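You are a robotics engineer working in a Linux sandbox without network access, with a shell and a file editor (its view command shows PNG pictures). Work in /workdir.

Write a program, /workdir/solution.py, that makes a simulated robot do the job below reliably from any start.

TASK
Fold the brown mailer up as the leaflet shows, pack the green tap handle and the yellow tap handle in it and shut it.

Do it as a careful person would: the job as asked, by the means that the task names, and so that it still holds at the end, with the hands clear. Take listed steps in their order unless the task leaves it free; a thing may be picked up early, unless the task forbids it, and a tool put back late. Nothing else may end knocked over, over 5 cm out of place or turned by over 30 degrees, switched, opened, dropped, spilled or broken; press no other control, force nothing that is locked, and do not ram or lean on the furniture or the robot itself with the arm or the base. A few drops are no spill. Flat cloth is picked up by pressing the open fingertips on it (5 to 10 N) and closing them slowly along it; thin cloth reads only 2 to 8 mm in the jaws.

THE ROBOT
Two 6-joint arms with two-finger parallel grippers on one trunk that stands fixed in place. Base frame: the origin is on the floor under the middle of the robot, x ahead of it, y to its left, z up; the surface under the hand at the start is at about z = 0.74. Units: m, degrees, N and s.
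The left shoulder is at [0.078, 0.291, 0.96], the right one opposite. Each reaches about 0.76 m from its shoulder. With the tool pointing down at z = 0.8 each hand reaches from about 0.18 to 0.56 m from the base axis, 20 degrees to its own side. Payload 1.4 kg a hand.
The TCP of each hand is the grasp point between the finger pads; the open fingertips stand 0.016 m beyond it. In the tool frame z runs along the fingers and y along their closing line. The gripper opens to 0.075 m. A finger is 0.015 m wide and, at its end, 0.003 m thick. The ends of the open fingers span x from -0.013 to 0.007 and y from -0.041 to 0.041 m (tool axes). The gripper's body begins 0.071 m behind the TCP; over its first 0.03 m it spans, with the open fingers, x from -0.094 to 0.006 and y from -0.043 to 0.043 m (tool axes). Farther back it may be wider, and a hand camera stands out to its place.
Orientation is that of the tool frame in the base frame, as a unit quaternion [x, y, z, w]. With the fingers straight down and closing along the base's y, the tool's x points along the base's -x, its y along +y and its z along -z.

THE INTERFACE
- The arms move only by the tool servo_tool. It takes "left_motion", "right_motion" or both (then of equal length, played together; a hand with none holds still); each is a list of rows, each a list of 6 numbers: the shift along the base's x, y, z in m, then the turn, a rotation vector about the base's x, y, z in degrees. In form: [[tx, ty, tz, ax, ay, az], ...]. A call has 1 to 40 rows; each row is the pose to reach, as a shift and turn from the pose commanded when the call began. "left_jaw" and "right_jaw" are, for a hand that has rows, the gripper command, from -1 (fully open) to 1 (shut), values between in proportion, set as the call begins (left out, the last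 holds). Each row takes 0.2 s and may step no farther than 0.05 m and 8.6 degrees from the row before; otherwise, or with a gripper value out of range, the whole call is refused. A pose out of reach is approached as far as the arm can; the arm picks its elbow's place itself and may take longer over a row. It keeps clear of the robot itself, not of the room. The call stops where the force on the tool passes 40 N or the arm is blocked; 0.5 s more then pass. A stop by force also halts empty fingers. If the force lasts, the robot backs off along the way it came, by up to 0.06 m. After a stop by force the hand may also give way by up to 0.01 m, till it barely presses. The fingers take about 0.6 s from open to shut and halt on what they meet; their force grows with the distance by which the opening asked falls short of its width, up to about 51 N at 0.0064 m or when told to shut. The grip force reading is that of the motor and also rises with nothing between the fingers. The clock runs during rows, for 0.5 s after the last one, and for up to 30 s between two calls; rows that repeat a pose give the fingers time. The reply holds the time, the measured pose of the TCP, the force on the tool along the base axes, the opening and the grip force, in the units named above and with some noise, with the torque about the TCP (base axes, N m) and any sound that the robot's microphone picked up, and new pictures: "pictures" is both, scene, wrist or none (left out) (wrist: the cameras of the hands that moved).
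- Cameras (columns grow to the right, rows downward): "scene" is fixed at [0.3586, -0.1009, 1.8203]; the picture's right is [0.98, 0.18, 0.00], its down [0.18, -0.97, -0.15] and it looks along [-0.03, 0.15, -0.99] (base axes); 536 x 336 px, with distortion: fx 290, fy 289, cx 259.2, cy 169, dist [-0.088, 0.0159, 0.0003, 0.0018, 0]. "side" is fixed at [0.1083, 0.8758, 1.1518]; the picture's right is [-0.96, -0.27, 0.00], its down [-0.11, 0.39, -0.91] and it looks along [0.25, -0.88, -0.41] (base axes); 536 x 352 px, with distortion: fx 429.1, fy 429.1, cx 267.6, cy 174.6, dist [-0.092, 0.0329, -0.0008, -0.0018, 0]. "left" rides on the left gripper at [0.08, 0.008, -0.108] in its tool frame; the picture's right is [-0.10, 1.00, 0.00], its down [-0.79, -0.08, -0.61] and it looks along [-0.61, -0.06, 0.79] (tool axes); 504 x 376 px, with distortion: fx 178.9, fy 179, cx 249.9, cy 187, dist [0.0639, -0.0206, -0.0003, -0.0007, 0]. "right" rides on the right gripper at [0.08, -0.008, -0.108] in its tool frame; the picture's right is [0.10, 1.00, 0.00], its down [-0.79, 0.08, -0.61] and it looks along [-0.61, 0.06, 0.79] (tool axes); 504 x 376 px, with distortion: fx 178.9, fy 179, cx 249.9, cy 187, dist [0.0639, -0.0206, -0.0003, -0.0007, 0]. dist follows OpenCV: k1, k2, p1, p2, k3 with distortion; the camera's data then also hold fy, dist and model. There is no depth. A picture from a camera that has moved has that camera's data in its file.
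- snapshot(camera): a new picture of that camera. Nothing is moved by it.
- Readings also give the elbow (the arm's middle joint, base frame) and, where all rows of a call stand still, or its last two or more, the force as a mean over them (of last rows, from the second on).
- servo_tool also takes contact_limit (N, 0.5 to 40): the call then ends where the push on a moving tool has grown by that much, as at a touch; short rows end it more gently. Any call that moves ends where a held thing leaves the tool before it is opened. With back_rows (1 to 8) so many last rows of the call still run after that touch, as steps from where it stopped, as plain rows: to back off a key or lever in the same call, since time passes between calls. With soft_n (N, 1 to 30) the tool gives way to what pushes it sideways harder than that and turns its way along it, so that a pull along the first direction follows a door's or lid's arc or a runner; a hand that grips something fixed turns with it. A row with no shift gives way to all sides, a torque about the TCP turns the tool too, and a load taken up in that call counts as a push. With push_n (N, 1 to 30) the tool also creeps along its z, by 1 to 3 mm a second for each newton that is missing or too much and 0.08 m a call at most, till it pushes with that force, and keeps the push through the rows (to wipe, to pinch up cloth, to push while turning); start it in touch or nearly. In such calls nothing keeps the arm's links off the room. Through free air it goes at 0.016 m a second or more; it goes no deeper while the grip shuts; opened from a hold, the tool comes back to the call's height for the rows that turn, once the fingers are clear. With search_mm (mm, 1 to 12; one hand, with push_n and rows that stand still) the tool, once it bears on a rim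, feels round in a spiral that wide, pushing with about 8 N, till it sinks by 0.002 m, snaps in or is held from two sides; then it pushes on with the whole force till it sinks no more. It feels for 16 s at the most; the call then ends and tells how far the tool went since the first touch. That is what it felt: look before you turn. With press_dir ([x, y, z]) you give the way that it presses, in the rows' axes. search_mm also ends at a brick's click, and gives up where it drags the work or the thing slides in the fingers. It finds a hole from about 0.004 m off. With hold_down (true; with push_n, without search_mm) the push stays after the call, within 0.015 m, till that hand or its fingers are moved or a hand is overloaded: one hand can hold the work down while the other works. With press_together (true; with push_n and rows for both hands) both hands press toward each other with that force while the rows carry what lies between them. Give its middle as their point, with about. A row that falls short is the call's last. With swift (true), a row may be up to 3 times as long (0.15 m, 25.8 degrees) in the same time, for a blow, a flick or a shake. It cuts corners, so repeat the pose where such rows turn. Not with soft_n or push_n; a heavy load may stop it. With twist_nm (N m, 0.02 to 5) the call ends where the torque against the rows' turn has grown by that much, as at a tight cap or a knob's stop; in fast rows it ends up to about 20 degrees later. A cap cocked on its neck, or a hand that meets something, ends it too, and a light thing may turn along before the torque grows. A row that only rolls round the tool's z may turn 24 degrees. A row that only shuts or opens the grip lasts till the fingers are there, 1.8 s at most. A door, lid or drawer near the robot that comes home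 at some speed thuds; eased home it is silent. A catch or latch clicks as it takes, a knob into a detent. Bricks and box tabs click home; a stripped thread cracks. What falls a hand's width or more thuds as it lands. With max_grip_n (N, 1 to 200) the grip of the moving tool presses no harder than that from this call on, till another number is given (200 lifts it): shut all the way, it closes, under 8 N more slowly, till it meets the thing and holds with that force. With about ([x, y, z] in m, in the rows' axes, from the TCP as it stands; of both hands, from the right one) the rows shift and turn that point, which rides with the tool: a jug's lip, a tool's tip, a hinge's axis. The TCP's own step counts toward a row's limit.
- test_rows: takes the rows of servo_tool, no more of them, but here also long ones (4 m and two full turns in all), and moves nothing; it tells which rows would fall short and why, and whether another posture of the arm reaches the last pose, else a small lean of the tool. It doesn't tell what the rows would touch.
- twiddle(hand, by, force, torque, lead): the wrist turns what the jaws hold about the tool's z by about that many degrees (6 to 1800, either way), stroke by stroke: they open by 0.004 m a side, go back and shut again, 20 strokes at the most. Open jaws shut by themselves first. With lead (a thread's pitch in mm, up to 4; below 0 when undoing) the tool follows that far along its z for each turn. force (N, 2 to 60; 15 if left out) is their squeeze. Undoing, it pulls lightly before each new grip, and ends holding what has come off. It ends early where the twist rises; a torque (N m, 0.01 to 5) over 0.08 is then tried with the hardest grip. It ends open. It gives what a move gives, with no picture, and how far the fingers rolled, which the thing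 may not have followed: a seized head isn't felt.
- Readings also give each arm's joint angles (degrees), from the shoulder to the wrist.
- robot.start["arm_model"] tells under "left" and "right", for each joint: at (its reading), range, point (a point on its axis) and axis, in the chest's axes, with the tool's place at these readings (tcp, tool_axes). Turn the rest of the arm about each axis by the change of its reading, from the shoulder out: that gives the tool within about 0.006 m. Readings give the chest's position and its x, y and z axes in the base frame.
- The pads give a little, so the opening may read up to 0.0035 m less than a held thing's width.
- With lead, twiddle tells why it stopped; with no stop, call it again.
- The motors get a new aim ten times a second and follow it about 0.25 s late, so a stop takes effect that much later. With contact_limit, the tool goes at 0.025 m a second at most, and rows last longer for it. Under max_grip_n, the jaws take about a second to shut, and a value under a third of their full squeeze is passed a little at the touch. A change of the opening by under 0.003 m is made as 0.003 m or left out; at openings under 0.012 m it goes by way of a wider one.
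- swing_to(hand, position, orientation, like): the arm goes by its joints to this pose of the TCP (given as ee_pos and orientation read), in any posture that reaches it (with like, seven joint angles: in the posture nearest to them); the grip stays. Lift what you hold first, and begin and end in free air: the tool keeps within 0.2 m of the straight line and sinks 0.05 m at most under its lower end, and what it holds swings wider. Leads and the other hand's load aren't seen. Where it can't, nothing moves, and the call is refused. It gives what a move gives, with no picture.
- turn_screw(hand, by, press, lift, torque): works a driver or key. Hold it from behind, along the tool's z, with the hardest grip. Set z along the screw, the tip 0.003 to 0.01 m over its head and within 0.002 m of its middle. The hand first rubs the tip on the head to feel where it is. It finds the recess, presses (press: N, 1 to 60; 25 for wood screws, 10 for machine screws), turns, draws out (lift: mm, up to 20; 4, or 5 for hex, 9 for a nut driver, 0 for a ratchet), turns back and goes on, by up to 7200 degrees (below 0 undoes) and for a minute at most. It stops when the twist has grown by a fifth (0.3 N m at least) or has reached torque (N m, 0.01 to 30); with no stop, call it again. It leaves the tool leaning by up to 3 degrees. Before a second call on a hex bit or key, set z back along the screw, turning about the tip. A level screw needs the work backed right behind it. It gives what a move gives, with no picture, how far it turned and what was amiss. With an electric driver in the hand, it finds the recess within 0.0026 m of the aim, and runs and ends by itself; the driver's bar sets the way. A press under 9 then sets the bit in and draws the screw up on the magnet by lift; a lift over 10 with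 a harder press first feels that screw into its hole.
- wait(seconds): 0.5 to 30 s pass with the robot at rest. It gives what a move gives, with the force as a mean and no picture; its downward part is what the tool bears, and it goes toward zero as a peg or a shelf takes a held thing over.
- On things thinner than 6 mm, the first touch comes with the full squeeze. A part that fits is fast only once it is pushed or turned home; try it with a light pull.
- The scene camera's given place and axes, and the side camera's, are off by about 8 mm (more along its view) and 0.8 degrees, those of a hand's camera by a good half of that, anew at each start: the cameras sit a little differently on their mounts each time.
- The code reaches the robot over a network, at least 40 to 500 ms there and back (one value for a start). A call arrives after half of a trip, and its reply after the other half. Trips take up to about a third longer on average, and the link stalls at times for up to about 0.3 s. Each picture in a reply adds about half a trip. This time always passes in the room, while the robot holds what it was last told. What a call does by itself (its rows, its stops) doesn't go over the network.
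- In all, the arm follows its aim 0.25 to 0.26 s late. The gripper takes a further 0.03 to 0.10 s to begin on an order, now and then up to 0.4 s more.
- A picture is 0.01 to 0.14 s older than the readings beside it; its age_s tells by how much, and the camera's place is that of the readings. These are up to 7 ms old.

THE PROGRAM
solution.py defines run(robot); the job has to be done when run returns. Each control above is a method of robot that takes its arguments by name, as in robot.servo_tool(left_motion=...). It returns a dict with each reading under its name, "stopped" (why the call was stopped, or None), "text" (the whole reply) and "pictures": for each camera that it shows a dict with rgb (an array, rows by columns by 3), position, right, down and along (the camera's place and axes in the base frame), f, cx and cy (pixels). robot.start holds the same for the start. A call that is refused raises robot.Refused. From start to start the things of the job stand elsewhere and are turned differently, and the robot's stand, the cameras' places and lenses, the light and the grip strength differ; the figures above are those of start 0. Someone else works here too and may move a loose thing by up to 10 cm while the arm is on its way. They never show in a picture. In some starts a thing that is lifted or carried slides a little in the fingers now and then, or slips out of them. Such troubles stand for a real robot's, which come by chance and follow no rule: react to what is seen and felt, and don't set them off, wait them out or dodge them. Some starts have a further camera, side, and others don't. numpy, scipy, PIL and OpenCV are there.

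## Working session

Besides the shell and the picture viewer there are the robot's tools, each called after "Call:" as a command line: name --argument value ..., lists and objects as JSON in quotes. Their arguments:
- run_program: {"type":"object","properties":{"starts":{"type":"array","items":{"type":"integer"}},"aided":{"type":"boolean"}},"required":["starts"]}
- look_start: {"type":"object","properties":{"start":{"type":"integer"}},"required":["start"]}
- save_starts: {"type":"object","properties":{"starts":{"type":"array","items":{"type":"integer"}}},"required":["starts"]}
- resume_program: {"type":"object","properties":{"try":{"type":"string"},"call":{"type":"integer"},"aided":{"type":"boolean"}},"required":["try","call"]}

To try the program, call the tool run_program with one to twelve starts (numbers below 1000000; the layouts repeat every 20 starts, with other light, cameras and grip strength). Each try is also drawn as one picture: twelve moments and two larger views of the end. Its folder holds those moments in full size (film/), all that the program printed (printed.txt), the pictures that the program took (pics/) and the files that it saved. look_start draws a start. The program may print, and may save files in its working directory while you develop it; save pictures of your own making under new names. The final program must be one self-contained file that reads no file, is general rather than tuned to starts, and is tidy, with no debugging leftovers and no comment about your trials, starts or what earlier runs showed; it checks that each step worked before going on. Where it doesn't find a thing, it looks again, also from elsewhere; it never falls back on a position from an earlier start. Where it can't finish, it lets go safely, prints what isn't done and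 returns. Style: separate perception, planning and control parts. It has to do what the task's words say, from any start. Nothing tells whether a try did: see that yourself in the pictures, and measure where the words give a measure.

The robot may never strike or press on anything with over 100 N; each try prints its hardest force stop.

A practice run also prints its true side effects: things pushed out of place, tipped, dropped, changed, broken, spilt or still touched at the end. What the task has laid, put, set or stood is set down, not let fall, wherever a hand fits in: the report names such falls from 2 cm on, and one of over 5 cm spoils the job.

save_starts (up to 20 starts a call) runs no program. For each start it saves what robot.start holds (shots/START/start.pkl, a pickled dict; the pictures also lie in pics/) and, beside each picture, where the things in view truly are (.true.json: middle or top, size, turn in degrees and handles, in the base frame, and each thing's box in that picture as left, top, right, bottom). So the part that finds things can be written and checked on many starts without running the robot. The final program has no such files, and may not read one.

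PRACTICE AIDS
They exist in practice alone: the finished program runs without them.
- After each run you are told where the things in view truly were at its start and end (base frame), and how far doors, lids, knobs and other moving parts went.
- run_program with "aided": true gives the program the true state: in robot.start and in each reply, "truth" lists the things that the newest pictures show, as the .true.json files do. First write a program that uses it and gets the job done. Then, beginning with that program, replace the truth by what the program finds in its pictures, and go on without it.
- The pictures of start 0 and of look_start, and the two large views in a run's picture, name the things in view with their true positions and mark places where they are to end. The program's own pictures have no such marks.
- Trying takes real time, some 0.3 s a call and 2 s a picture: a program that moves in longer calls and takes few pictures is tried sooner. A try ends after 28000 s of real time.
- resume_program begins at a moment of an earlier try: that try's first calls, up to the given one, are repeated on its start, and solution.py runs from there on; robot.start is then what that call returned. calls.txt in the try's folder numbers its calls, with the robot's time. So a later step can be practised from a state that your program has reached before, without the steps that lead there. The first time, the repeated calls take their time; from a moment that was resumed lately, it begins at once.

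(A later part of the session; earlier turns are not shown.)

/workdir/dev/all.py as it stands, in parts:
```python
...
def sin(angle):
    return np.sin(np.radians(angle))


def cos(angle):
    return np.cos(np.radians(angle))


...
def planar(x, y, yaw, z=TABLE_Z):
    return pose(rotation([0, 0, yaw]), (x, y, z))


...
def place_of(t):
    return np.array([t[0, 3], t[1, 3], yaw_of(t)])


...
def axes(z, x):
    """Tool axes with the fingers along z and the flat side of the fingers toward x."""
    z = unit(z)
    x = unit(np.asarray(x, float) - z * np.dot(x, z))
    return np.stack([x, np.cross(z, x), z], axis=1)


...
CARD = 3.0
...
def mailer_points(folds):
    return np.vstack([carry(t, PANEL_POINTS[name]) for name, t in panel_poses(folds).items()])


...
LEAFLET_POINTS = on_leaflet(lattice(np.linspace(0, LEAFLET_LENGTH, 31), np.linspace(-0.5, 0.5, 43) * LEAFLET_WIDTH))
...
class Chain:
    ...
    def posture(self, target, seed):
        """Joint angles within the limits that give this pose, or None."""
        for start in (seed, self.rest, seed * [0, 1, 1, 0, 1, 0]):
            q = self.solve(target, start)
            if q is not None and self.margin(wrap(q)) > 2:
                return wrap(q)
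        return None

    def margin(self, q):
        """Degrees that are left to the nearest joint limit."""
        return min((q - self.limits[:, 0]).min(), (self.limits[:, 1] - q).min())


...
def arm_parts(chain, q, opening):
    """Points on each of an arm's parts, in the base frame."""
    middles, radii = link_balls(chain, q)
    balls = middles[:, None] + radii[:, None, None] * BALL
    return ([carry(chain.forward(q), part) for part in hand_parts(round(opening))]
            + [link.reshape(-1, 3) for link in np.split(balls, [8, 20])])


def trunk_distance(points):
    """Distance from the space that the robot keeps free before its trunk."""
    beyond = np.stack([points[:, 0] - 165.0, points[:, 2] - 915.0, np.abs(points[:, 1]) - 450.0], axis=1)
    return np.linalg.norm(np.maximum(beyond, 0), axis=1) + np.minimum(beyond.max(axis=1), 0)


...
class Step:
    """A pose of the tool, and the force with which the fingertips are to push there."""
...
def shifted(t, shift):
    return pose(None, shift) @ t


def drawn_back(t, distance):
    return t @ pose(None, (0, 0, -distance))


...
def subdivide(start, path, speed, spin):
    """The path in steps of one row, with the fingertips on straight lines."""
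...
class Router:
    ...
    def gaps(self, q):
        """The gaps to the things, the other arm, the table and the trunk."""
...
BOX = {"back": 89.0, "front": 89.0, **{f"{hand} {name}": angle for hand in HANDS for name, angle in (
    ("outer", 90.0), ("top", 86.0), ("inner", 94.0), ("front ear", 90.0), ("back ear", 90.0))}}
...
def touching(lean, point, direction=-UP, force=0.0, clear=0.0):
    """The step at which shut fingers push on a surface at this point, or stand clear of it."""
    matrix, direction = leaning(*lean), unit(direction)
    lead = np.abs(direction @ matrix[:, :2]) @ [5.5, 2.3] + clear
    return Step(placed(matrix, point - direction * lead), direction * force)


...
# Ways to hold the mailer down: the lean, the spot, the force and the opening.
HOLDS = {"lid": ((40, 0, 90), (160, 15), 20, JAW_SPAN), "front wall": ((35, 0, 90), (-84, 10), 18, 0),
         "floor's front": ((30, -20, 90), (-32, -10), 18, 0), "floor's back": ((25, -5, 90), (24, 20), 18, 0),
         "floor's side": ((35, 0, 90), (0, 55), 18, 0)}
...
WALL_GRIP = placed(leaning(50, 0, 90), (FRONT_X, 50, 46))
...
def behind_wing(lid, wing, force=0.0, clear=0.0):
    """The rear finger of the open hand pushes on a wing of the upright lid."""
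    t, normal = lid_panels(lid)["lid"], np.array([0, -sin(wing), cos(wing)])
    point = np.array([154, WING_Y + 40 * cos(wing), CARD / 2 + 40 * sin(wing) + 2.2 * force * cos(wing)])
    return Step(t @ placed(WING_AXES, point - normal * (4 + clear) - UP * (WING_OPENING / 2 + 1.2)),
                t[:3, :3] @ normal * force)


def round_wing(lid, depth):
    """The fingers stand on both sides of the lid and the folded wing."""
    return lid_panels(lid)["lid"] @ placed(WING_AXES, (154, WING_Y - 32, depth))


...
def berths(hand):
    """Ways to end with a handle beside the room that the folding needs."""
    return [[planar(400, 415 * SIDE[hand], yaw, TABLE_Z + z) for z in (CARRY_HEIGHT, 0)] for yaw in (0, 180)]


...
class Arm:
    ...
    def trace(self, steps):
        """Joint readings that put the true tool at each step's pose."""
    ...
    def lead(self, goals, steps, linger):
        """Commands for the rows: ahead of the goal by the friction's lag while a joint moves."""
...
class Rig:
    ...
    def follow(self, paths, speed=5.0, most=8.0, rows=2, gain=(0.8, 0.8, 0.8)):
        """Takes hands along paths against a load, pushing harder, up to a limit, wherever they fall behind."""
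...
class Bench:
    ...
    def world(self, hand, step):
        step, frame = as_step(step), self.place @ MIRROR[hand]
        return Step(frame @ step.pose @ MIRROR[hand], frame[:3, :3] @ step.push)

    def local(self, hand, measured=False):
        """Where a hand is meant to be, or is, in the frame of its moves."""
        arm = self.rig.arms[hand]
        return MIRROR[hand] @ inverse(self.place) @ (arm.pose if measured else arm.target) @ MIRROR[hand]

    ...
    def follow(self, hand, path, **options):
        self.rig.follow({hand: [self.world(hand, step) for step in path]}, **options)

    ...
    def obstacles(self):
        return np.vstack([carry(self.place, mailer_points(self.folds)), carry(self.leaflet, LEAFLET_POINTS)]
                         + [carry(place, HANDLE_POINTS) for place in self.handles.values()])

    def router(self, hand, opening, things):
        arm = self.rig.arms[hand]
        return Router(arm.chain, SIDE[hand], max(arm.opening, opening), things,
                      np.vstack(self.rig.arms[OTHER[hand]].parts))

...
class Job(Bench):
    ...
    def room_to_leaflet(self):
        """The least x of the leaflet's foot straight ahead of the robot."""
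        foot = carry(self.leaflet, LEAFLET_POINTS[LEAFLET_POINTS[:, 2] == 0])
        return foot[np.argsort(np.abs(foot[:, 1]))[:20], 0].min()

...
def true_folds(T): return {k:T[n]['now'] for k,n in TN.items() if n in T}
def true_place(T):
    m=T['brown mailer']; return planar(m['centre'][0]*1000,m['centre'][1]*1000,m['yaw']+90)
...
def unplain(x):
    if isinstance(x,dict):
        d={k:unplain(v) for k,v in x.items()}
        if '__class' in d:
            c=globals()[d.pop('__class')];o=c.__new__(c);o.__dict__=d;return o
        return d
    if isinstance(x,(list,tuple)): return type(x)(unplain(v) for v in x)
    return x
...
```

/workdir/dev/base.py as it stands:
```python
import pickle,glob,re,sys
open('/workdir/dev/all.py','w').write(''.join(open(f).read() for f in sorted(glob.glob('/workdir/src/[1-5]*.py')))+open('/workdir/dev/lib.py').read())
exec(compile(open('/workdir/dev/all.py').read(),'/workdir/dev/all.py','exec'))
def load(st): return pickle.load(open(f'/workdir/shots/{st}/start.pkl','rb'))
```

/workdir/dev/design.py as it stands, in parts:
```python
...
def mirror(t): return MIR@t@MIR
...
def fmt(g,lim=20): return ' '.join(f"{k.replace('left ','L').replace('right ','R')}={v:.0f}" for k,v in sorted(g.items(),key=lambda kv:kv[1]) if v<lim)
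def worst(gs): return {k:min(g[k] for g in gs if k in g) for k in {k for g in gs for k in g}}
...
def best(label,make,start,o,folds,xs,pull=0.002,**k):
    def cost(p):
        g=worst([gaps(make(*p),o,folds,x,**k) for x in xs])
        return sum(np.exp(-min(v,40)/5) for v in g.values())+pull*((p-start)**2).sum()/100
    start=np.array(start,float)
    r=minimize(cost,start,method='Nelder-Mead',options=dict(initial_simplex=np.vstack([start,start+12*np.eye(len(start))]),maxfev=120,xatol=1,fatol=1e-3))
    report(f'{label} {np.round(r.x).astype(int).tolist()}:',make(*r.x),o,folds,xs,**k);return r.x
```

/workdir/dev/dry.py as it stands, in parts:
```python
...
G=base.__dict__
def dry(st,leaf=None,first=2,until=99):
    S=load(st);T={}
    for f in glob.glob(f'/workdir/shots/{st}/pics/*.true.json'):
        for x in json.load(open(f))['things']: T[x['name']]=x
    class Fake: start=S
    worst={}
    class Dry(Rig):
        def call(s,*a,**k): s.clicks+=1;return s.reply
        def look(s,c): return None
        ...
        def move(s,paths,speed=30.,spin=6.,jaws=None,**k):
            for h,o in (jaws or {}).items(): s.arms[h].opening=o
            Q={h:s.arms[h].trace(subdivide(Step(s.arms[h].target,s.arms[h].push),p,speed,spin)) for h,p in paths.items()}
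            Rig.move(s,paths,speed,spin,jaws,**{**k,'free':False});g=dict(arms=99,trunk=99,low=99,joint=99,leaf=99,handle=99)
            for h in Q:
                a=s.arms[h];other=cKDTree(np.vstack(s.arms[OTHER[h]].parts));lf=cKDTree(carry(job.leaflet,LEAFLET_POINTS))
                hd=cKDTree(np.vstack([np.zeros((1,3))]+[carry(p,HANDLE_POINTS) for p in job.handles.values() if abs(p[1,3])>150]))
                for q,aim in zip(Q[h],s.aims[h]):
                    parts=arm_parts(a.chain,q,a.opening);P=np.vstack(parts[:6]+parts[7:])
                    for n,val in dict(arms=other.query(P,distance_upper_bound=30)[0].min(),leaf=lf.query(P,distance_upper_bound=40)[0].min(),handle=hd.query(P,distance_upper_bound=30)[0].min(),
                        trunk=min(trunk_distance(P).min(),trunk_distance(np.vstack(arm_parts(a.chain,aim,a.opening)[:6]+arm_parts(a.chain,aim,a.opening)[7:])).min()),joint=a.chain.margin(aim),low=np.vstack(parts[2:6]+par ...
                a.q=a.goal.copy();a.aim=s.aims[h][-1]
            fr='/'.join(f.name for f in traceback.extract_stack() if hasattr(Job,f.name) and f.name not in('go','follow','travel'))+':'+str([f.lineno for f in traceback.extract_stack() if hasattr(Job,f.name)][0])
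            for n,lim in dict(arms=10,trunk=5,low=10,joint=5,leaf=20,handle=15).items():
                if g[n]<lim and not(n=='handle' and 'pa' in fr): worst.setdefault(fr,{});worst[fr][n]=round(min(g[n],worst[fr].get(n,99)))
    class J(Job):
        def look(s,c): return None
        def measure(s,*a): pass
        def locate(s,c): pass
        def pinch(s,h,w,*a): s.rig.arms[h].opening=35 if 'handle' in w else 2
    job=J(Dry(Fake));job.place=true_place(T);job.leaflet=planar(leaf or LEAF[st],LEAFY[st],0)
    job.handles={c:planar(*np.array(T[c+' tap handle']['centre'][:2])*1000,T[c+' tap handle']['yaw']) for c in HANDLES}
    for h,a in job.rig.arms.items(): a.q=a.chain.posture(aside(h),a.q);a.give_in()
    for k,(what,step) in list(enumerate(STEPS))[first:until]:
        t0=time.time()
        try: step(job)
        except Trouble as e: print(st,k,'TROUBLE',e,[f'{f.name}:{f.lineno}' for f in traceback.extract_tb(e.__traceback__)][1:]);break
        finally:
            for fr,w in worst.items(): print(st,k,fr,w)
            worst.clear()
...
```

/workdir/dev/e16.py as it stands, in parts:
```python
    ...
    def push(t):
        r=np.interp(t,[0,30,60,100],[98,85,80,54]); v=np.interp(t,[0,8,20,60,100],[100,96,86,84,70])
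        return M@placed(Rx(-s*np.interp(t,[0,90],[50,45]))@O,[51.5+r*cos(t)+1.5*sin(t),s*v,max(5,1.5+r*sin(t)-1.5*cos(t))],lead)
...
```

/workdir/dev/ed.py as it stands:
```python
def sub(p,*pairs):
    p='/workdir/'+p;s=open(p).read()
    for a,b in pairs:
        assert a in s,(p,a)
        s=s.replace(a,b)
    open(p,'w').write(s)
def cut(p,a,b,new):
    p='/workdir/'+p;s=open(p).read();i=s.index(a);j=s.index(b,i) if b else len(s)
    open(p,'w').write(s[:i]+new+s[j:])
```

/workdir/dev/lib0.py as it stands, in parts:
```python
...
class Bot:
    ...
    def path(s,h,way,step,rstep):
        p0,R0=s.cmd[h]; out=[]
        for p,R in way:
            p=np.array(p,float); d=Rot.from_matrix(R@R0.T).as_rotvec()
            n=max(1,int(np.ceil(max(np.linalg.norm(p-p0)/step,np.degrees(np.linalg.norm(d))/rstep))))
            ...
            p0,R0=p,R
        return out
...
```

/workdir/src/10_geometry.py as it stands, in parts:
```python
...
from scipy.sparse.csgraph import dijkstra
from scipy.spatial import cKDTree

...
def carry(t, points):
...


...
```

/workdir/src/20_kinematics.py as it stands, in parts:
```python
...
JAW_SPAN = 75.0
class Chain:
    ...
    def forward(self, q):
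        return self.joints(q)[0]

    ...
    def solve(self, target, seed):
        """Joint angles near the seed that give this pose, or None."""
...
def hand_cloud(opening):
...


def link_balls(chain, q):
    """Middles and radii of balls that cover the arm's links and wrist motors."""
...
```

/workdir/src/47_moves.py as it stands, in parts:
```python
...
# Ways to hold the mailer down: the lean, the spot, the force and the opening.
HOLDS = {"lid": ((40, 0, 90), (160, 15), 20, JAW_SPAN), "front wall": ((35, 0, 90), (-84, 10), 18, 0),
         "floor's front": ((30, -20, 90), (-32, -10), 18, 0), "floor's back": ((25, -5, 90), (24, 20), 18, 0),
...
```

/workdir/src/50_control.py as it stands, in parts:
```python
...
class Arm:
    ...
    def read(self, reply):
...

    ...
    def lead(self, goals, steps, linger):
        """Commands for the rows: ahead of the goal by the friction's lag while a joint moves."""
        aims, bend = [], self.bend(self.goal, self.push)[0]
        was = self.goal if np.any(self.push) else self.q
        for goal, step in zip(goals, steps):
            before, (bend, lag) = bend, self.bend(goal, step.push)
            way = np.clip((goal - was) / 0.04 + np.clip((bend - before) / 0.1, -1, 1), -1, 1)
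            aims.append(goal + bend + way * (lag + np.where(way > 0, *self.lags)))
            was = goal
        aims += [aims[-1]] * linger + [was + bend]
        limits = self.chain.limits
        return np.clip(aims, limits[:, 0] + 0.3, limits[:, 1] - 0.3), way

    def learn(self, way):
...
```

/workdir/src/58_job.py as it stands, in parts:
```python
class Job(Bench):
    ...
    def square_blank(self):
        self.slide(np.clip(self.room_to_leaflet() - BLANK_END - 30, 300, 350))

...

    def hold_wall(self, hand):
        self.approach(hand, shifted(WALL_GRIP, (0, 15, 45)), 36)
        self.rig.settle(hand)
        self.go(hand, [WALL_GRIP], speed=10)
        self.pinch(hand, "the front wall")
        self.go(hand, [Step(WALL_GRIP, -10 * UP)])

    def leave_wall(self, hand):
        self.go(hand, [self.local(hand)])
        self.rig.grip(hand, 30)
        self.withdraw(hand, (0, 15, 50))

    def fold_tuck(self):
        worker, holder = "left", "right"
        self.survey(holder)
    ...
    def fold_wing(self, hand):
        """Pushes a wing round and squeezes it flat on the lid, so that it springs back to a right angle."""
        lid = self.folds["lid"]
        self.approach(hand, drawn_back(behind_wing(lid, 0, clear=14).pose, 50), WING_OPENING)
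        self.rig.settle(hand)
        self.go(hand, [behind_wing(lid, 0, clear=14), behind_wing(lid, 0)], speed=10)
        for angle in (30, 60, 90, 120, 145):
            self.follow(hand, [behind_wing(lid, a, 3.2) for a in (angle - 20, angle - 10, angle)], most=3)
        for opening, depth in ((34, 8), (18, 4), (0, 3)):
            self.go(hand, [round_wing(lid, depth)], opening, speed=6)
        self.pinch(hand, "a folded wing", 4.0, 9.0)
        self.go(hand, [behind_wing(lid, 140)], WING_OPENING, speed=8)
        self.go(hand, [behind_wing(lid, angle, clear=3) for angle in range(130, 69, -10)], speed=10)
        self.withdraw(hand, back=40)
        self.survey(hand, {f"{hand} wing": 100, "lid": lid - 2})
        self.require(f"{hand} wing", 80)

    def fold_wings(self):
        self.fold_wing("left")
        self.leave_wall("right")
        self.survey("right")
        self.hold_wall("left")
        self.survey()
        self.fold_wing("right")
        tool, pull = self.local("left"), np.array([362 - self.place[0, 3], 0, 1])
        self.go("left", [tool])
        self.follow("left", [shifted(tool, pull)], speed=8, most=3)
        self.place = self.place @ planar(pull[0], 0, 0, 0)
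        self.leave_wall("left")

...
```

```bash
cd /workdir/dev; cat > h2.py <<'E'
from base import *
class Aided(Job): pass
import base;base.Aided=Aided
d=pickle.load(open('/workdir/runs/066_start2/log012.pkl','rb'));job=unplain(d['job']);arm=job.rig.arms['left']
lean,point,force,op=HOLDS['front wall'];point=np.array([*point,CARD])
a=job.world('left',touching(lean,point,clear=9));arm.goal=arm.chain.posture(a.pose,arm.q)-arm.offsets;arm.q=arm.goal.copy()
steps=subdivide(a,[job.world('left',s) for s in (touching(lean,point),touching(lean,point,force=force))],3,6)
aims,_=arm.lead(arm.trace(steps),steps,1)
for k,q in enumerate(aims): print(k+1,steps[min(k,len(steps)-1)].push.round(),[int(trunk_distance(p).min()) for p in arm_parts(arm.chain,q,0)])
E
python3 h2.py; grep -l test_rows e*.py
```

```text
1 [0. 0. 0.] [49, 25, 6, 24, 45, 40, 1, 38, 22]
2 [0. 0. 0.] [49, 25, 6, 24, 45, 40, 1, 35, 22]
3 [0. 0. 0.] [49, 25, 6, 24, 45, 40, 1, 32, 22]
4 [ 0.  0. -3.] [41, 20, 1, 19, 39, 33, 1, 29, 18]
5 [ 0.  0. -6.] [37, 17, -1, 16, 36, 29, 1, 25, 16]
6 [ 0.  0. -9.] [32, 15, -3, 13, 33, 25, 1, 22, 14]
7 [  0.   0. -12.] [28, 11, -6, 10, 30, 21, 1, 19, 11]
8 [  0.   0. -15.] [23, 8, -10, 7, 26, 17, 1, 15, 9]
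9 [  0.   0. -18.] [18, 4, -14, 3, 22, 13, 1, 12, 6]
10 [  0.   0. -18.] [18, 4, -14, 3, 22, 13, 1, 12, 6]
11 [  0.   0. -18.] [21, 7, -11, 6, 25, 16, 1, 15, 9]
e7.py
```

```bash
cd /workdir; python3 - <<'E'
import sys;sys.path.insert(0,'dev')
from ed import *
sub('src/10_geometry.py',("from scipy.spatial import cKDTree","from scipy.spatial import ConvexHull, cKDTree"))
s=open('src/20_kinematics.py').read().rstrip('\n')+'''


HAND_CORNERS = hand_cloud(JAW_SPAN)[ConvexHull(hand_cloud(JAW_SPAN)).vertices]


def trunk_gap(chain, q):
    middles, radii = link_balls(chain, q)
    return min(trunk_distance(carry(chain.forward(q), HAND_CORNERS)).min(), (trunk_distance(middles) - radii)[8:].min())


'''
open('src/20_kinematics.py','w').write(s)
sub('src/50_control.py',("""        return np.clip(aims, limits[:, 0] + 0.3, limits[:, 1] - 0.3), way
""","""        return np.clip([self.kept_off(aim) for aim in aims], limits[:, 0] + 0.3, limits[:, 1] - 0.3), way

    def kept_off(self, aim):
        \"\"\"The command, moved ahead if it lies in the space that the robot keeps free before its trunk.\"\"\"
        short = 4.0 - trunk_gap(self.chain, aim)
        moved = self.chain.solve(shifted(self.chain.forward(aim), (short, 0, 0)), aim) if short > 0 else None
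        return aim if moved is None else moved
"""))
sub('src/47_moves.py',('"front wall": ((35, 0, 90), (-84, 10), 18, 0)','"front wall": ((28, 0, 90), (-84, 10), 16, 0)'))
sub('src/58_job.py',("BLANK_END - 30, 300, 350","BLANK_END - 14, 310, 350"))
E
cd dev; time python3 dry.py 2 None 2 6; cd ..; ./mk.sh "RESUME=('066_start2',4);UNTIL=99"
```

```text
2 4 crease_walls/scoop:1654 {'leaf': 12}
2 4 crease_walls:1662 {'leaf': 14}
2 4 crease_walls/hold:1665 {'trunk': 0}
real	0m5.838s
user	0m5.919s
sys	0m0.099s
```

Call:
resume_program --try "066_start2" --call 124 --aided true

```text
start 2: the program ran to its end; ended at 1192 s after 543 calls; force stops 0; side effects: handle box front is still touched; picture: runs/068_start2/film.png
truly, at the start (base frame, m): brown mailer middle [0.292, 0.077, 0.741], turned -116.0 degrees; green tap handle middle [0.539, 0.387, 0.749], turned -50.0 degrees; brown mailer inside top [0.295, 0.075, 0.743], turned -116.0 degrees; yellow tap handle middle [0.473, -0.218, 0.749], turned -41.0 degrees; brown mailer left inner wall middle [0.378, 0.258, 0.741], turned to -0.0 degrees (shut 90.0, open 0.0); brown mailer right inner wall middle [0.205, -0.104, 0.741], turned to -0.0 degrees (shut 90.0, open 0.0); brown mailer left front ear middle [0.272, 0.222, 0.741], turned to -0.0 degrees (shut 90.0, open 0.0); brown mailer left wall top middle [0.364, 0.228, 0.741], turned to -0.0 degrees (shut 90.0, open 0.0); brown mailer right lid wing middle [0.389, -0.096, 0.741], turned to 0.0 degrees (shut 90.0, open 0.0); brown mailer right wall top middle [0.219, -0.074, 0.741], turned to -0.0 degrees (shut 90.0, open 0.0); brown mailer right back ear middle [0.311, -0.068, 0.741], turned to 0.0 degrees (shut 90.0, open 0.0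); brown mailer left outer wall middle [0.35, 0.198, 0.741], turned to -0.0 degrees (shut 90.0, open 0.0)
truly, at the end (base frame, m): brown mailer middle [0.423, -0.012, 0.741], turned -87.0 degrees; green tap handle middle [0.444, -0.012, 0.752], turned -88.0 degrees; brown mailer inside top [0.427, -0.012, 0.743], turned -87.0 degrees; yellow tap handle middle [0.406, -0.015, 0.752], turned 85.0 degrees; brown mailer left front ear middle [0.39, 0.087, 0.771], turned to 89.4 degrees (shut 90.0, open 0.0); brown mailer left wall top middle [0.419, 0.088, 0.803], turned to 82.8 degrees (shut 90.0, open 0.0); brown mailer left inner wall middle [0.419, 0.084, 0.774], turned to 96.5 degrees (shut 90.0, open 0.0); brown mailer front wall middle [0.372, -0.014, 0.772], turned to 90.1 degrees (shut 90.0, open 0.0); brown mailer left outer wall middle [0.419, 0.091, 0.772], turned to 89.6 degrees (shut 90.0, open 0.0); brown mailer left back ear middle [0.448, 0.089, 0.771], turned to 89.4 degrees (shut 90.0, open 0.0); brown mailer right lid wing middle [0.477, -0.123, 0.853], turned to 19.8 degrees (shut 90.0, open 0.0); brown mailer left lid wing middle [0.453, 0.079, 0.854], turned to 95.1 degrees (shut 90.0, open 0.0); brown mailer back wall middle [0.475, -0.01, 0.772], turned to 89.9 degrees (shut 90.0, open 0.0); brown mailer lid middle [0.479, -0.01, 0.852], turned to -4.4 degrees (shut 90.0, open 0.0); brown mailer right wall top middle [0.428, -0.112, 0.803], turned to 83.4 degrees (shut 90.0, open 0.0); brown mailer tuck flap middle [0.464, -0.01, 0.922], turned to 47.6 degrees (shut 90.0, open 0.0)
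truly, parts that move: brown mailer left inner wall turns from 90 (shut) to 0 (open) degrees: -0 at the start, -0 to 110.1 on the way, 96.5 at the end; brown mailer right inner wall turns from 90 (shut) to 0 (open) degrees: -0 at the start, -0.1 to 109.8 on the way, 95.9 at the end; brown mailer left front ear turns from 90 (shut) to 0 (open) degrees: -0 at the start, -2.7 to 158.5 on the way, 89.4 at the end; brown mailer left wall top turns from 90 (shut) to 0 (open) degrees: -0 at the start, -0 to 98.8 on the way, 82.8 at the end; brown mailer right lid wing turns from 90 (shut) to 0 (open) degrees: 0 at the start, 0 to 53.3 on the way, 19.8 at the end; brown mailer right wall top turns from 90 (shut) to 0 (open) degrees: -0 at the start, -0 to 98.7 on the way, 83.4 at the end; brown mailer right back ear turns from 90 (shut) to 0 (open) degrees: 0 at the start, -23.5 to 158.4 on the way, 89.4 at the end; brown mailer left outer wall turns from 90 (shut) to 0 (open) degrees: -0 at the start, -0.1 to 90.4 on the way, 89.6 at the end
l c215 [313.8, 1.4, -2.7] d[2, -1, 0] B=80 lid=-34 Lbe=-8 Rbe=-8
== 6 raise the front wall call 216 t 392
17 slide c235 [386.9, -1.9, -0.7] d[-43, -2, -1] lid=-33 Rw=22
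18 slide c250 [415.8, -0.2, -0.7] d[-14, 0, -1] 
19 slide c264 [423.8, 1.0, -0.7] d[-6, 1, -1] 
20 raise_front_wall c274 [423.8, 1.0, -0.7] d[0, 0, 0] B=69
21 raise_front_wall c303 [432.9, -2.8, 3.3] d[9, -4, 4] B=71 F=75
== 7 fold the ears in call 304 t 557
22 fold_ears c315 [432.9, -2.8, 3.3] d[0, 0, 0] 
23 fold_ears c333 [432.9, -2.8, 3.3] d[0, 0, 0] F=66 Rfe=84
24 fold_ears c351 [432.9, -2.8, 3.3] d[0, 0, 0] B=66 lid=-35 Rbe=86 Rw=18
25 fold_ears c363 [433.9, -2.8, 3.3] d[1, 0, 0] 
26 fold_ears c381 [433.9, -2.8, 3.3] d[0, 0, 0] F=64 Lfe=86
27 fold_ears c399 [434.9, -2.8, 3.3] d[1, 0, 0] lid=-31 Lbe=84
== 8 roll the left wall in call 400 t 730
28 raise_side c414 [434.9, -2.8, 3.3] d[0, 0, 0] 
  pinch a side wall 2.2
29 raise_side c430 [434.9, -2.8, 3.3] d[0, 0, 0] Lt=28
30 roll_first_side c435 [434.9, -1.8, 3.3] d[0, 1, 0] Lo=36
== 9 roll the right wall in call 473 t 859
31 roll_second_side c477 [431.2, -13.9, 3.3] d[-4, -12, 0] B=89 F=87 Lbe=89 Lfe=89 Lo=90 Lt=83 Li=98
32 raise_side c491 [430.1, -9.9, 2.3] d[-1, 4, -1] lid=-36 Rw=25
  pinch a side wall 2.2
33 raise_side c509 [429.1, -9.9, 2.3] d[-1, 0, 0] Rt=29
== 10 pack the handles call 541 t 980
34 pack_handles c545 [431.1, -8.9, 3.3] d[2, 1, 1] Rt=83 Rw=20
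35 green [396.0, 415.0, 1.0] off [1.2, -0.7, 0.9]
36 green [398.0, 415.0, 0.0] off [4.2, -0.6, -0.3]
  pinch the green handle 35.6
37 green [452.0, -15.0, -88.0] off [0.2, -6.9, -0.8]
38 pack_handles c570 [432.1, -8.8, 3.3] d[1, 0, 0] Rbe=89 Rfe=89 Ro=90 Ri=96
39 yellow [402.0, -410.0, 0.0] off [-4.1, 2.0, -0.3]
40 yellow [402.0, -416.0, 1.0] off [-4.8, -4.0, 0.9]
  pinch the yellow handle 35.6
41 yellow [406.0, -6.0, 92.0] off [-10.3, 6.5, 4.2]
== 11 fold the tuck flap call 590 t 1064
42 fold_tuck c594 [432.1, -8.8, 3.3] d[0, 0, 0] 
  pinch the front wall 2.5
43 fold_tuck c603 [433.1, -8.8, 3.3] d[1, 0, 0] 
  pinch the tuck flap 2.2
44 fold_tuck c617 [431.0, -7.9, 4.3] d[-2, 1, 1] lid=-4 tuck=52
== 12 fold the wings call 618 t 1118
  pinch a folded wing 5.9
45 fold_wing c650 [431.0, -6.9, 4.3] d[0, 1, 0] tuck=48 Lw=95
46 fold_wings c657 [432.0, -6.9, 3.3] d[1, 0, -1] 
  pinch the front wall 2.5
47 fold_wings c667 [431.0, -6.9, 4.3] d[-1, 0, 1] 
TROUBLE an arm has no free way to where it has to go ['fold_wings:1847', 'fold_wing:1827', 'approach:1439', 'travel:1435', 'plan:868']
```

View /workdir/runs/068_start2/film.png

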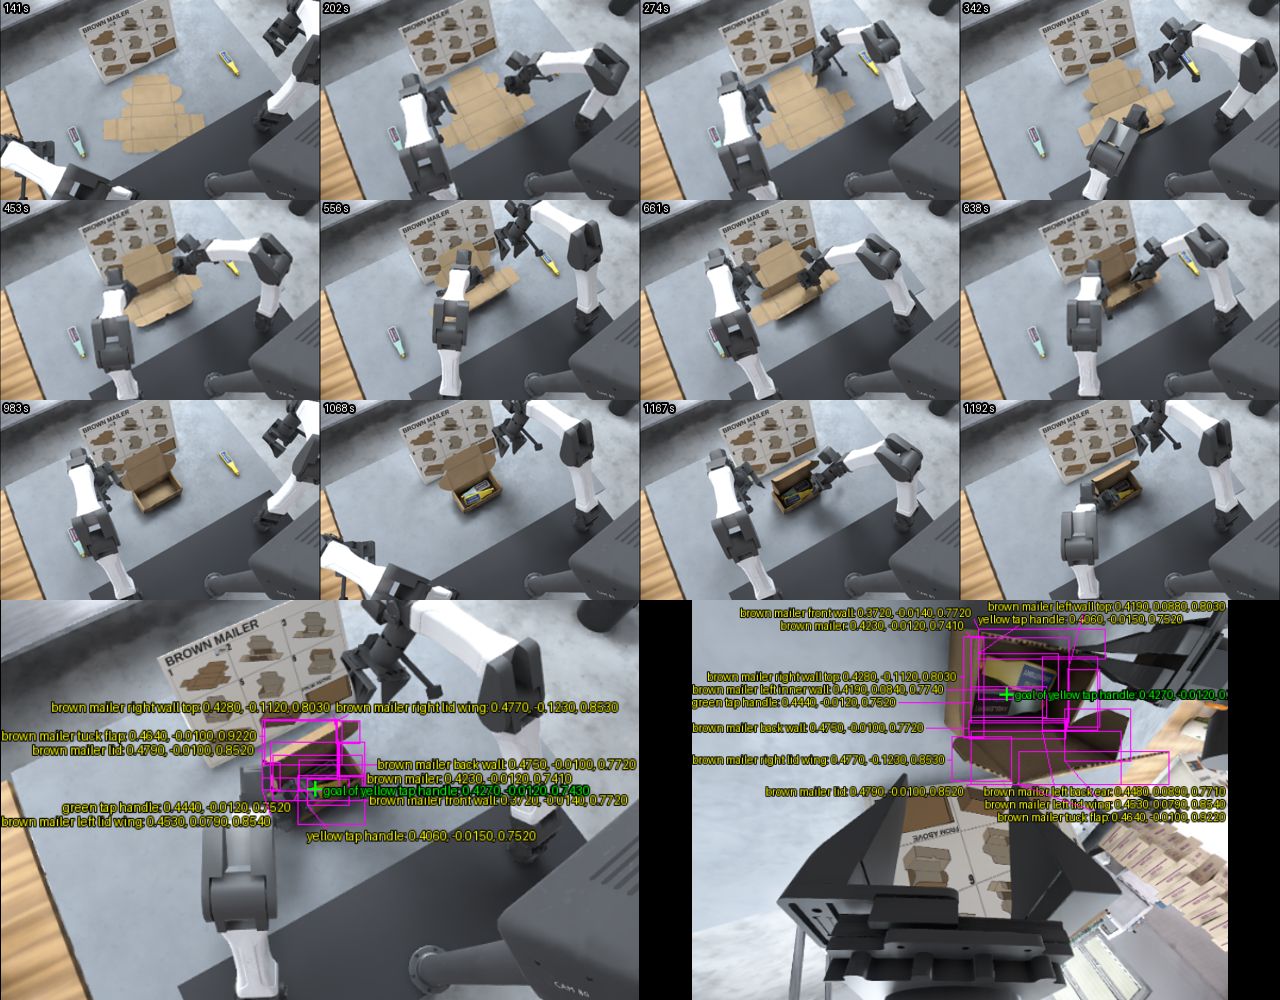

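```bash
cd /workdir; head -12 runs/068_start2/printed.txt; ls runs/068_start2 | tr '\n' ' '; ls runs/068_start2/pics | wc -l; du -sh runs
```

```text
== 4 crease the front and back walls call 124 t 0
10 crease_walls c134 [306.8, 2.3, -1.7] d[0, 0, 0] 
11 crease_walls c147 [306.8, 2.3, -1.7] d[0, 0, 0] Rw=24
  pinch a wing 2.2
12 crease_walls c163 [306.8, 2.3, -1.7] d[0, 0, 0] Rw=40
13 crease_walls c177 [307.7, 5.3, -1.7] d[1, 3, 0] 
14 crease_walls c186 [308.7, 5.3, -1.7] d[1, 0, 0] B=3 F=29 lid=-2
15 crease_walls c194 [311.8, 2.4, -2.7] d[3, -3, -1] B=26 lid=1 Rw=25
== 5 raise the back wall call 195 t 343
16 raise_back_wall c215 [313.8, 1.4, -2.7] d[2, -1, 0] B=80 lid=-34 Lbe=-8 Rbe=-8
== 6 raise the front wall call 216 t 392
17 slide c235 [386.9, -1.9, -0.7] d[-43, -2, -1] lid=-33 Rw=22
calls.txt film film.png log010.pkl log011.pkl log012.pkl log013.pkl log014.pkl log015.pkl log016.pkl log017.pkl log018.pkl log019.pkl log020.pkl log021.pkl log022.pkl log023.pkl log024.pkl log025.pkl log026.pkl log027.pkl log028.pkl log029.pkl log030.pkl log031.pkl log032.pkl log033.pkl log034.pkl log035.pkl log036.pkl log037.pkl log038.pkl log039.pkl log040.pkl log041.pkl log042.pkl log043.pkl log044.pkl log045.pkl log046.pkl log047.pkl pics printed.txt solution.py step05.pkl step06.pkl step07.pkl step08.pkl step09.pkl step10.pkl step11.pkl step12.pkl 212
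793M	runs
```

```bash
cd /workdir/dev; cat >> base.py <<'E'
class Aided(Job): pass
def logged(run,n):
    d=pickle.load(open(glob.glob(f'/workdir/runs/{run:03d}_*')[0]+'/log%03d.pkl'%n,'rb'));d['job']=j=unplain(d['job'])
    if 'brown mailer' in d['T']: d['place']=getattr(j,'C',np.eye(4))@true_place(d['T'])
    d['folds']={**j.folds,**true_folds(d['T'])}
    return d
E
cat > h3.py <<'E'
from base import *
d=logged(68,47);job=d['job'];job.place=d['place'];job.folds=d['folds'];arm=job.rig.arms['right']
print(place_of(job.leaflet),job.room_to_leaflet())
tool=job.world('right',drawn_back(behind_wing(job.folds['lid'],0,clear=14).pose,50)).pose
R=job.router('right',54,job.obstacles())
q0=arm.goal+arm.offsets;q=arm.chain.posture(tool,q0);print(q0,q,R.gaps(q0))
if q is None: q=arm.chain.solve(tool,q0);print(q,arm.chain.limits.T)
print(R.gaps(q))
for nm,th in (('leaf',carry(job.leaflet,LEAFLET_POINTS)),('box',carry(job.place,mailer_points(job.folds)))):
    print(nm,job.router('right',54,th).gaps(q),job.router('right',54,th).gaps(q0))
E
python3 h3.py
```

```text
[603.6  -22.9    0.84] 601.8366328551501
[ 6.45 47.54 52.61 78.86 65.02  2.34] None [   inf    inf 159.15 208.25]
[ -4.95  88.18   6.27 103.08  37.86  74.85] [[-148.  -88.    2.  -88.    2. -118.]
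 [ 173.  118.  175.   88.  178.  118.]]
[ 40.09    inf  85.87 145.76]
leaf [   inf    inf  85.87 145.76] [   inf    inf 159.15 208.25]
box [ 40.09    inf  85.87 145.76] [   inf    inf 159.15 208.25]
```

```bash
cd /workdir/dev; python3 - <<'E'
from ed import *
sub('dev/dry.py',("def dry(st,leaf=None,first=2,until=99):","def dry(st,leaf=None,first=2,until=99,force=None):"),
("    for k,(what,step) in list(enumerate(STEPS))[first:until]:\n","""    if force:
        st=(st,*force);job.handles={c:berths(h)[0][1] for c,h in HANDLES.items()};job.place=planar(*force);J.slide=lambda s,x:None
        if first>5: job.folds.update({'back':72,'lid':-35,'right wing':22,'front':28})
        if first>9: job.folds.update(BOX)
    for k,(what,step) in list(enumerate(STEPS))[first:until]:
"""))
E
cat > scan.py <<'E'
from dry import *
from multiprocessing import Pool
import io,contextlib
def one(a):
    b=io.StringIO()
    with contextlib.redirect_stdout(b): dry(*a)
    return b.getvalue() or f'{a} ok\n'
if __name__=='__main__':
    first,until,xs=map(eval,sys.argv[1:4]);leaf=eval(sys.argv[4]) if len(sys.argv)>4 else 595
    for o in Pool(2).imap(one,[(2,leaf,first,until,(x,y,w)) for x in xs for y,w in((-10,5),(10,-5))]): print(o,end='')
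E
time python3 scan.py 10 14 350,370,390,410
```

```text
(2, 350, -10, 5) 11 TROUBLE the left arm cannot reach a pose that it needs ['fold_tuck:1818', 'go:1412', 'move:19', 'trace:1242']
(2, 350, 10, -5) 11 __init__/__init__/fold_tuck:215 {'joint': 2}
(2, 350, 10, -5) 12 TROUBLE the right arm cannot reach a pose that it needs ['fold_wings:1847', 'fold_wing:1831', 'follow:1416', 'follow:1373', 'move:19', 'trace:1242']
(2, 350, 10, -5) 12 __init__/__init__/fold_wings/fold_wing:215 {'joint': 1}
(2, 370, -10, 5) 11 __init__/__init__/fold_tuck:215 {'joint': 4}
(2, 370, -10, 5) 12 TROUBLE the left arm cannot reach a pose that it needs ['fold_wings:1842', 'fold_wing:1831', 'follow:1416', 'follow:1373', 'move:19', 'trace:1242']
(2, 370, -10, 5) 12 __init__/__init__/fold_wings/fold_wing:215 {'joint': 0}
(2, 370, 10, -5) 12 TROUBLE the right arm cannot reach a pose that it needs ['fold_wings:1847', 'fold_wing:1831', 'follow:1416', 'follow:1373', 'move:19', 'trace:1242']
(2, 370, 10, -5) 12 __init__/__init__/fold_wings/fold_wing:215 {'joint': 0}
(2, 390, -10, 5) 12 TROUBLE the left arm cannot reach a pose that it needs ['fold_wings:1842', 'fold_wing:1833', 'go:1412', 'move:19', 'trace:1242']
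(2, 390, -10, 5) 12 __init__/__init__/fold_wings/fold_wing:215 {'joint': 1}
(2, 390, 10, -5) 12 TROUBLE the right arm cannot reach a pose that it needs ['fold_wings:1847', 'fold_wing:1833', 'go:1412', 'move:19', 'trace:1242']
(2, 390, 10, -5) 12 __init__/__init__/fold_wings/fold_wing:215 {'joint': 1}
(2, 410, -10, 5) 12 TROUBLE an arm has no free way to where it has to go ['fold_wings:1847', 'fold_wing:1827', 'approach:1439', 'travel:1435', 'plan:868']
(2, 410, -10, 5) 12 __init__/__init__/fold_wings/fold_wing:215 {'joint': 1}
(2, 410, 10, -5) 12 __init__/__init__/fold_wings/fold_wing/approach:215 {'joint': 2}
(2, 410, 10, -5) 12 __init__/__init__/fold_wings/fold_wing:215 {'joint': 1}
(2, 410, 10, -5) 13 TROUBLE the left arm cannot reach a pose that it needs ['shut_lid:1875', 'withdraw:1421', 'go:1412', 'move:19', 'trace:1242']
(2, 410, 10, -5) 13 __init__/__init__/shut_lid/approach:215 {'joint': 1, 'leaf': 6}
(2, 410, 10, -5) 13 __init__/__init__/shut_lid:215 {'leaf': 7}
real	0m20.801s
user	0m34.537s
sys	0m0.207s
```

```bash
cd /workdir/dev; cat > h4.py <<'E'
from design import *
ch=ARM['left'].chain
for X in (370,400,430):
    q=ch.rest
    for nm,t in [('back',drawn_back(behind_wing(-4,0,clear=14).pose,50)),('0',behind_wing(-4,0).pose),('60',behind_wing(-4,60).pose),('145',behind_wing(-4,145).pose),('round',round_wing(-4,3))]:
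        q=ch.solve(planar(X,0,0)@t,q if nm!='back' else np.array([0,70,40,70,40,-60.]));print(X,nm,q.round(),ch.margin(q).round())
print(ch.limits.T)
E
python3 h4.py; grep -n "wing" lid.py | head -30
```

```text
370 back [-6. 49. 83. 61. 37. 80.] 27.0
370 0 [-1. 47. 95. 44. 36. 89.] 29.0
370 60 [  2.  40. 108.  35.  36.  93.] 25.0
370 145 [ 10.  40. 108.  23.  36. 107.] 11.0
370 round [ 10.  39. 110.  23.  36. 107.] 11.0
400 back [-6. 55. 71. 66. 37. 80.] 22.0
400 0 [-1. 53. 84. 50. 36. 89.] 29.0
400 60 [ 2. 45. 98. 40. 36. 93.] 25.0
400 145 [  9.  45.  99.  29.  36. 105.] 13.0
400 round [  9.  44. 100.  28.  36. 106.] 12.0
430 back [-5. 63. 56. 73. 37. 81.] 15.0
430 0 [-1. 59. 71. 56. 36. 89.] 29.0
430 60 [ 1. 50. 88. 45. 36. 92.] 26.0
430 145 [  8.  50.  88.  35.  36. 104.] 14.0
430 round [  9.  49.  89.  34.  36. 105.] 13.0
[[-148.  -88.    2.  -88.    2. -118.]
 [ 173.  118.  175.   88.  178.  118.]]
2:def FF(l,t=0,w=0): return {**BOX,'lid':l,'tuck':t,'left wing':w}
34:def wing(L,h,lam=54,o=54,r=40,u=154):
49:    L.see('wing done',update=True); L.folds[h+' wing']=95
```

```bash
cd /workdir/dev; cat > h4.py <<'E'
from design import *
import base
for lam in (54,46,40,34):
  base.WING_AXES=axes((-cos(lam),-sin(lam),0),(sin(lam),-cos(lam),0))
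  for X in (360,390,420,440):
    gs=[]
    for y,w in((-10,5),(10,-5)):
      root=planar(0,y,w,0)
      for nm,t,wing,o in [('back',drawn_back(behind_wing(-4,0,clear=14).pose,50),0,54),('0',behind_wing(-4,0).pose,0,54),('60',behind_wing(-4,60).pose,60,54),('100',behind_wing(-4,100).pose,100,54),('145',behind_wing(-4,145).pose,145,54),('round',round_wing(-4,3),170,20)]:
        gs.append(gaps(root@t,o,{**BOX,'lid':-4,'tuck':52,'left wing':wing},X,other=(mirror(root@mirror(WALL_GRIP)),2),leaf=595,root=root,skip=('lid',) if nm=='round' else ()))
    print(lam,X,fmt(worst(gs),25))
E
python3 h4.py
```

```text
54 360 Lwing=-1 joint=-0 lid=15
54 390 Lwing=-1 joint=1 lid=15
54 420 joint=-2 Lwing=-1 leaf=6 lid=15
54 440 joint=-50 leaf=-4 Lwing=-1 lid=15
46 360 Lwing=-1 joint=2 lid=14 tuck=18
46 390 Lwing=-1 joint=3 lid=14 tuck=18
46 420 Lwing=-1 joint=1 lid=14 tuck=18 leaf=18
46 440 joint=-50 Lwing=-1 leaf=5 lid=14 tuck=18
40 360 Lwing=-1 joint=2 tuck=13 lid=14
40 390 Lwing=-1 joint=3 tuck=13 lid=14
40 420 Lwing=-1 joint=1 tuck=13 lid=14
40 440 joint=-50 Lwing=-1 leaf=13 tuck=13 lid=14
34 360 Lwing=-1 joint=2 tuck=7 lid=9
34 390 Lwing=-1 joint=3 tuck=7 lid=9
34 420 Lwing=-1 joint=1 tuck=7 lid=9
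34 440 joint=-50 Lwing=-1 tuck=7 lid=9 leaf=19
```

```bash
cd /workdir/dev; cat > h5.py <<'E'
from design import *
import base
ch=ARM['left'].chain
for lam in (54,42):
 base.WING_AXES=axes((-cos(lam),-sin(lam),0),(sin(lam),-cos(lam),0))
 for X,y,w in ((400,0,0),(400,-10,0),(400,0,5),(400,0,-5)):
    q=ch.rest;out=[]
    for nm,t in [('back',drawn_back(behind_wing(-4,0,clear=14).pose,50)),('145',behind_wing(-4,145).pose)]:
        q=ch.solve(planar(X,y,w)@t,q if nm!='back' else np.array([0,70,40,70,40,60.]));out+=[q.round()]
    print(lam,X,y,w,*out)
E
python3 h5.py
```

```text
54 400 0 0 [-6. 55. 71. 66. 37. 80.] [  9.  45.  99.  29.  36. 105.]
54 400 -10 0 [-5. 55. 73. 64. 37. 82.] [ 10.  45.  99.  27.  36. 108.]
54 400 0 5 [-7. 48. 86. 55. 36. 86.] [  9.  40. 108.  18.  37. 113.]
54 400 0 -5 [-4. 65. 53. 79. 38. 75.] [10. 50. 89. 40. 36. 98.]
42 400 0 0 [-3. 50. 70. 67. 48. 86.] [ 12.  42.  94.  38.  48. 106.]
42 400 -10 0 [-1. 50. 71. 65. 48. 88.] [ 13.  42.  94.  37.  48. 107.]
42 400 0 5 [-4. 43. 84. 58. 48. 91.] [ 11.  37. 103.  30.  49. 112.]
42 400 0 -5 [-1. 59. 54. 77. 49. 82.] [12. 47. 85. 47. 48. 99.]
```

```bash
cd /workdir/dev; python3 - <<'E'
from ed import *
sub('src/58_job.py',("""        self.pinch(hand, "the front wall")
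        self.go(hand, [Step(WALL_GRIP, -10 * UP)])
""","""        self.pinch(hand, "the front wall")
        self.lead_box(hand, planar(385, -8 * SIDE[hand], 3 * SIDE[hand]))

    def lead_box(self, hand, place):
        \"\"\"Slides the box by its front wall to a place, and holds it down there.\"\"\"
        self.go(hand, [self.local(hand)])
        self.place = place
        self.follow(hand, [shifted(WALL_GRIP, UP)] * 3, speed=8, most=3)
        self.go(hand, [Step(WALL_GRIP, -10 * UP)])
"""),("""        tool, pull = self.local("left"), np.array([362 - self.place[0, 3], 0, 1])
        self.go("left", [tool])
        self.follow("left", [shifted(tool, pull)], speed=8, most=3)
        self.place = self.place @ planar(pull[0], 0, 0, 0)
""","""        self.lead_box("left", planar(362, 0, 0))
"""),("clear=14).pose, 50), WING_OPENING","clear=14).pose, 38), WING_OPENING"),("""    def hold_wall(self, hand):
""","""    def hold_wall(self, hand):
        \"\"\"Takes hold of the front wall and brings the box to where the other arm reaches the lid best.\"\"\"
"""))
sub('dev/dry.py',("for f in traceback.extract_stack() if hasattr(Job,f.name) and f.name not in('go','follow','travel'))+':'+str([f.lineno for f in traceback.extract_stack() if hasattr(Job,f.name)][0])","for f in traceback.extract_stack() if hasattr(Job,f.name) and f.name not in('go','follow','travel','__init__'))+':'+str([f.lineno for f in traceback.extract_stack() if hasattr(Job,f.name) and f.name!='__init__'][0])"),("joint=5,leaf","joint=7,leaf"))
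E
python3 scan.py 10 14 430; python3 scan.py 6 10 405,420,435;  python3 scan.py 4 6 305,320; python3 scan.py 4 6 350 700
```

```text
(2, 405, -10, 5) 6 raise_front_wall:1700 {'trunk': -4}
(2, 405, -10, 5) 6 raise_front_wall:1701 {'trunk': -2}
(2, 405, 10, -5) 6 raise_front_wall/approach:1699 {'trunk': 4}
(2, 405, 10, -5) 6 raise_front_wall:1700 {'trunk': -14}
(2, 405, 10, -5) 6 raise_front_wall:1701 {'trunk': -12}
(2, 405, 10, -5) 8 roll_first_side/press_ears/approach:1778 {'joint': 3}
(2, 405, 10, -5) 8 roll_first_side/press_ears:1778 {'joint': 4}
(2, 405, 10, -5) 8 roll_first_side/withdraw:1781 {'joint': 4}
(2, 595, 6, 10, (420, -10, 5)) ok
(2, 420, 10, -5) 6 raise_front_wall:1700 {'trunk': -4}
(2, 420, 10, -5) 6 raise_front_wall:1701 {'trunk': -2}
(2, 420, 10, -5) 8 roll_first_side/press_ears/approach:1778 {'joint': 4}
(2, 420, 10, -5) 8 roll_first_side/press_ears:1778 {'joint': 4}
(2, 420, 10, -5) 8 roll_first_side/withdraw:1781 {'joint': 4}
(2, 435, -10, 5) 6 raise_front_wall/survey/approach:1697 {'joint': 6}
(2, 435, -10, 5) 6 raise_front_wall/survey/approach:1705 {'joint': 6}
(2, 435, -10, 5) 7 fold_ears/approach:1711 {'joint': 7}
(2, 435, -10, 5) 7 fold_ears/survey/approach:1713 {'joint': 7}
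(2, 435, -10, 5) 7 fold_ears/survey/approach:1721 {'joint': 6}
(2, 435, -10, 5) 7 fold_ears/approach:1716 {'leaf': 12}
(2, 435, -10, 5) 7 fold_ears:1717 {'leaf': 13}
(2, 435, -10, 5) 7 fold_ears:1718 {'leaf': 14}
(2, 435, -10, 5) 8 roll_first_side/survey/approach:1777 {'joint': 6}
(2, 435, -10, 5) 9 roll_second_side/survey/approach:1784 {'joint': 6}
(2, 435, -10, 5) 9 roll_second_side/raise_side/survey/approach:1785 {'joint': 6}
(2, 435, 10, -5) 7 fold_ears/approach:1711 {'joint': 6}
(2, 435, 10, -5) 7 fold_ears/survey/approach:1713 {'joint': 7}
(2, 435, 10, -5) 7 fold_ears/survey/approach:1721 {'joint': 6}
(2, 435, 10, -5) 8 roll_first_side/raise_side/survey/approach:1775 {'joint': 6}
(2, 435, 10, -5) 8 roll_first_side/press_ears/approach:1778 {'joint': 4}
(2, 435, 10, -5) 8 roll_first_side/press_ears:1778 {'joint': 5}
(2, 435, 10, -5) 8 roll_first_side/withdraw:1781 {'joint': 5}
(2, 305, -10, 5) 4 crease_walls/scoop/approach:1654 {'leaf': 19}
(2, 305, -10, 5) 4 crease_walls/scoop:1654 {'leaf': 1}
(2, 305, -10, 5) 4 crease_walls:1659 {'leaf': 13}
(2, 305, -10, 5) 4 crease_walls:1662 {'leaf': 3}
(2, 305, -10, 5) 4 crease_walls/survey/approach:1663 {'trunk': -2}
(2, 305, -10, 5) 4 crease_walls/hold:1665 {'trunk': -1}
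(2, 305, -10, 5) 4 crease_walls:1668 {'leaf': 10}
(2, 305, -10, 5) 5 raise_back_wall/approach:1679 {'leaf': 17}
(2, 305, -10, 5) 5 raise_back_wall:1680 {'leaf': 17}
(2, 305, -10, 5) 5 raise_back_wall/withdraw:1688 {'joint': 1}
(2, 305, -10, 5) 5 raise_back_wall/survey/approach:1690 {'joint': 5}
(2, 305, 10, -5) 4 crease_walls:1659 {'trunk': 0, 'joint': 6}
(2, 305, 10, -5) 4 crease_walls:1668 {'joint': 5}
(2, 320, -10, 5) 4 crease_walls/scoop/approach:1654 {'leaf': 10}
(2, 320, -10, 5) 4 crease_walls/scoop:1654 {'leaf': 1}
(2, 320, -10, 5) 4 crease_walls:1659 {'leaf': 2}
(2, 320, -10, 5) 4 crease_walls:1662 {'leaf': 2}
(2, 320, -10, 5) 4 crease_walls/hold:1665 {'trunk': -1}
(2, 320, -10, 5) 4 crease_walls:1668 {'leaf': 1}
(2, 320, -10, 5) 5 TROUBLE the right arm cannot reach a pose that it needs ['raise_back_wall:1688', 'withdraw:1421', 'go:1412', 'move:19', 'trace:1242']
(2, 320, -10, 5) 5 raise_back_wall/approach:1679 {'leaf': 5}
(2, 320, -10, 5) 5 raise_back_wall:1680 {'leaf': 3}
(2, 320, -10, 5) 5 raise_back_wall:1681 {'leaf': 8}
(2, 320, 10, -5) 4 crease_walls:1659 {'joint': 7}
(2, 320, 10, -5) 4 crease_walls/hold:1665 {'trunk': 5}Traceback (most recent call last):
  File "/workdir/dev/scan.py", line 10, in <module>
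    for o in Pool(2).imap(one,[(2,leaf,first,until,(x,y,w)) for x in xs for y,w in((-10,5),(10,-5))]): print(o,end='')
                                                                     ^^
TypeError: 'int' object is not iterable
Traceback (most recent call last):
  File "/workdir/dev/scan.py", line 10, in <module>
    for o in Pool(2).imap(one,[(2,leaf,first,until,(x,y,w)) for x in xs for y,w in((-10,5),(10,-5))]): print(o,end='')
                                                                     ^^
TypeError: 'int' object is not iterable
```

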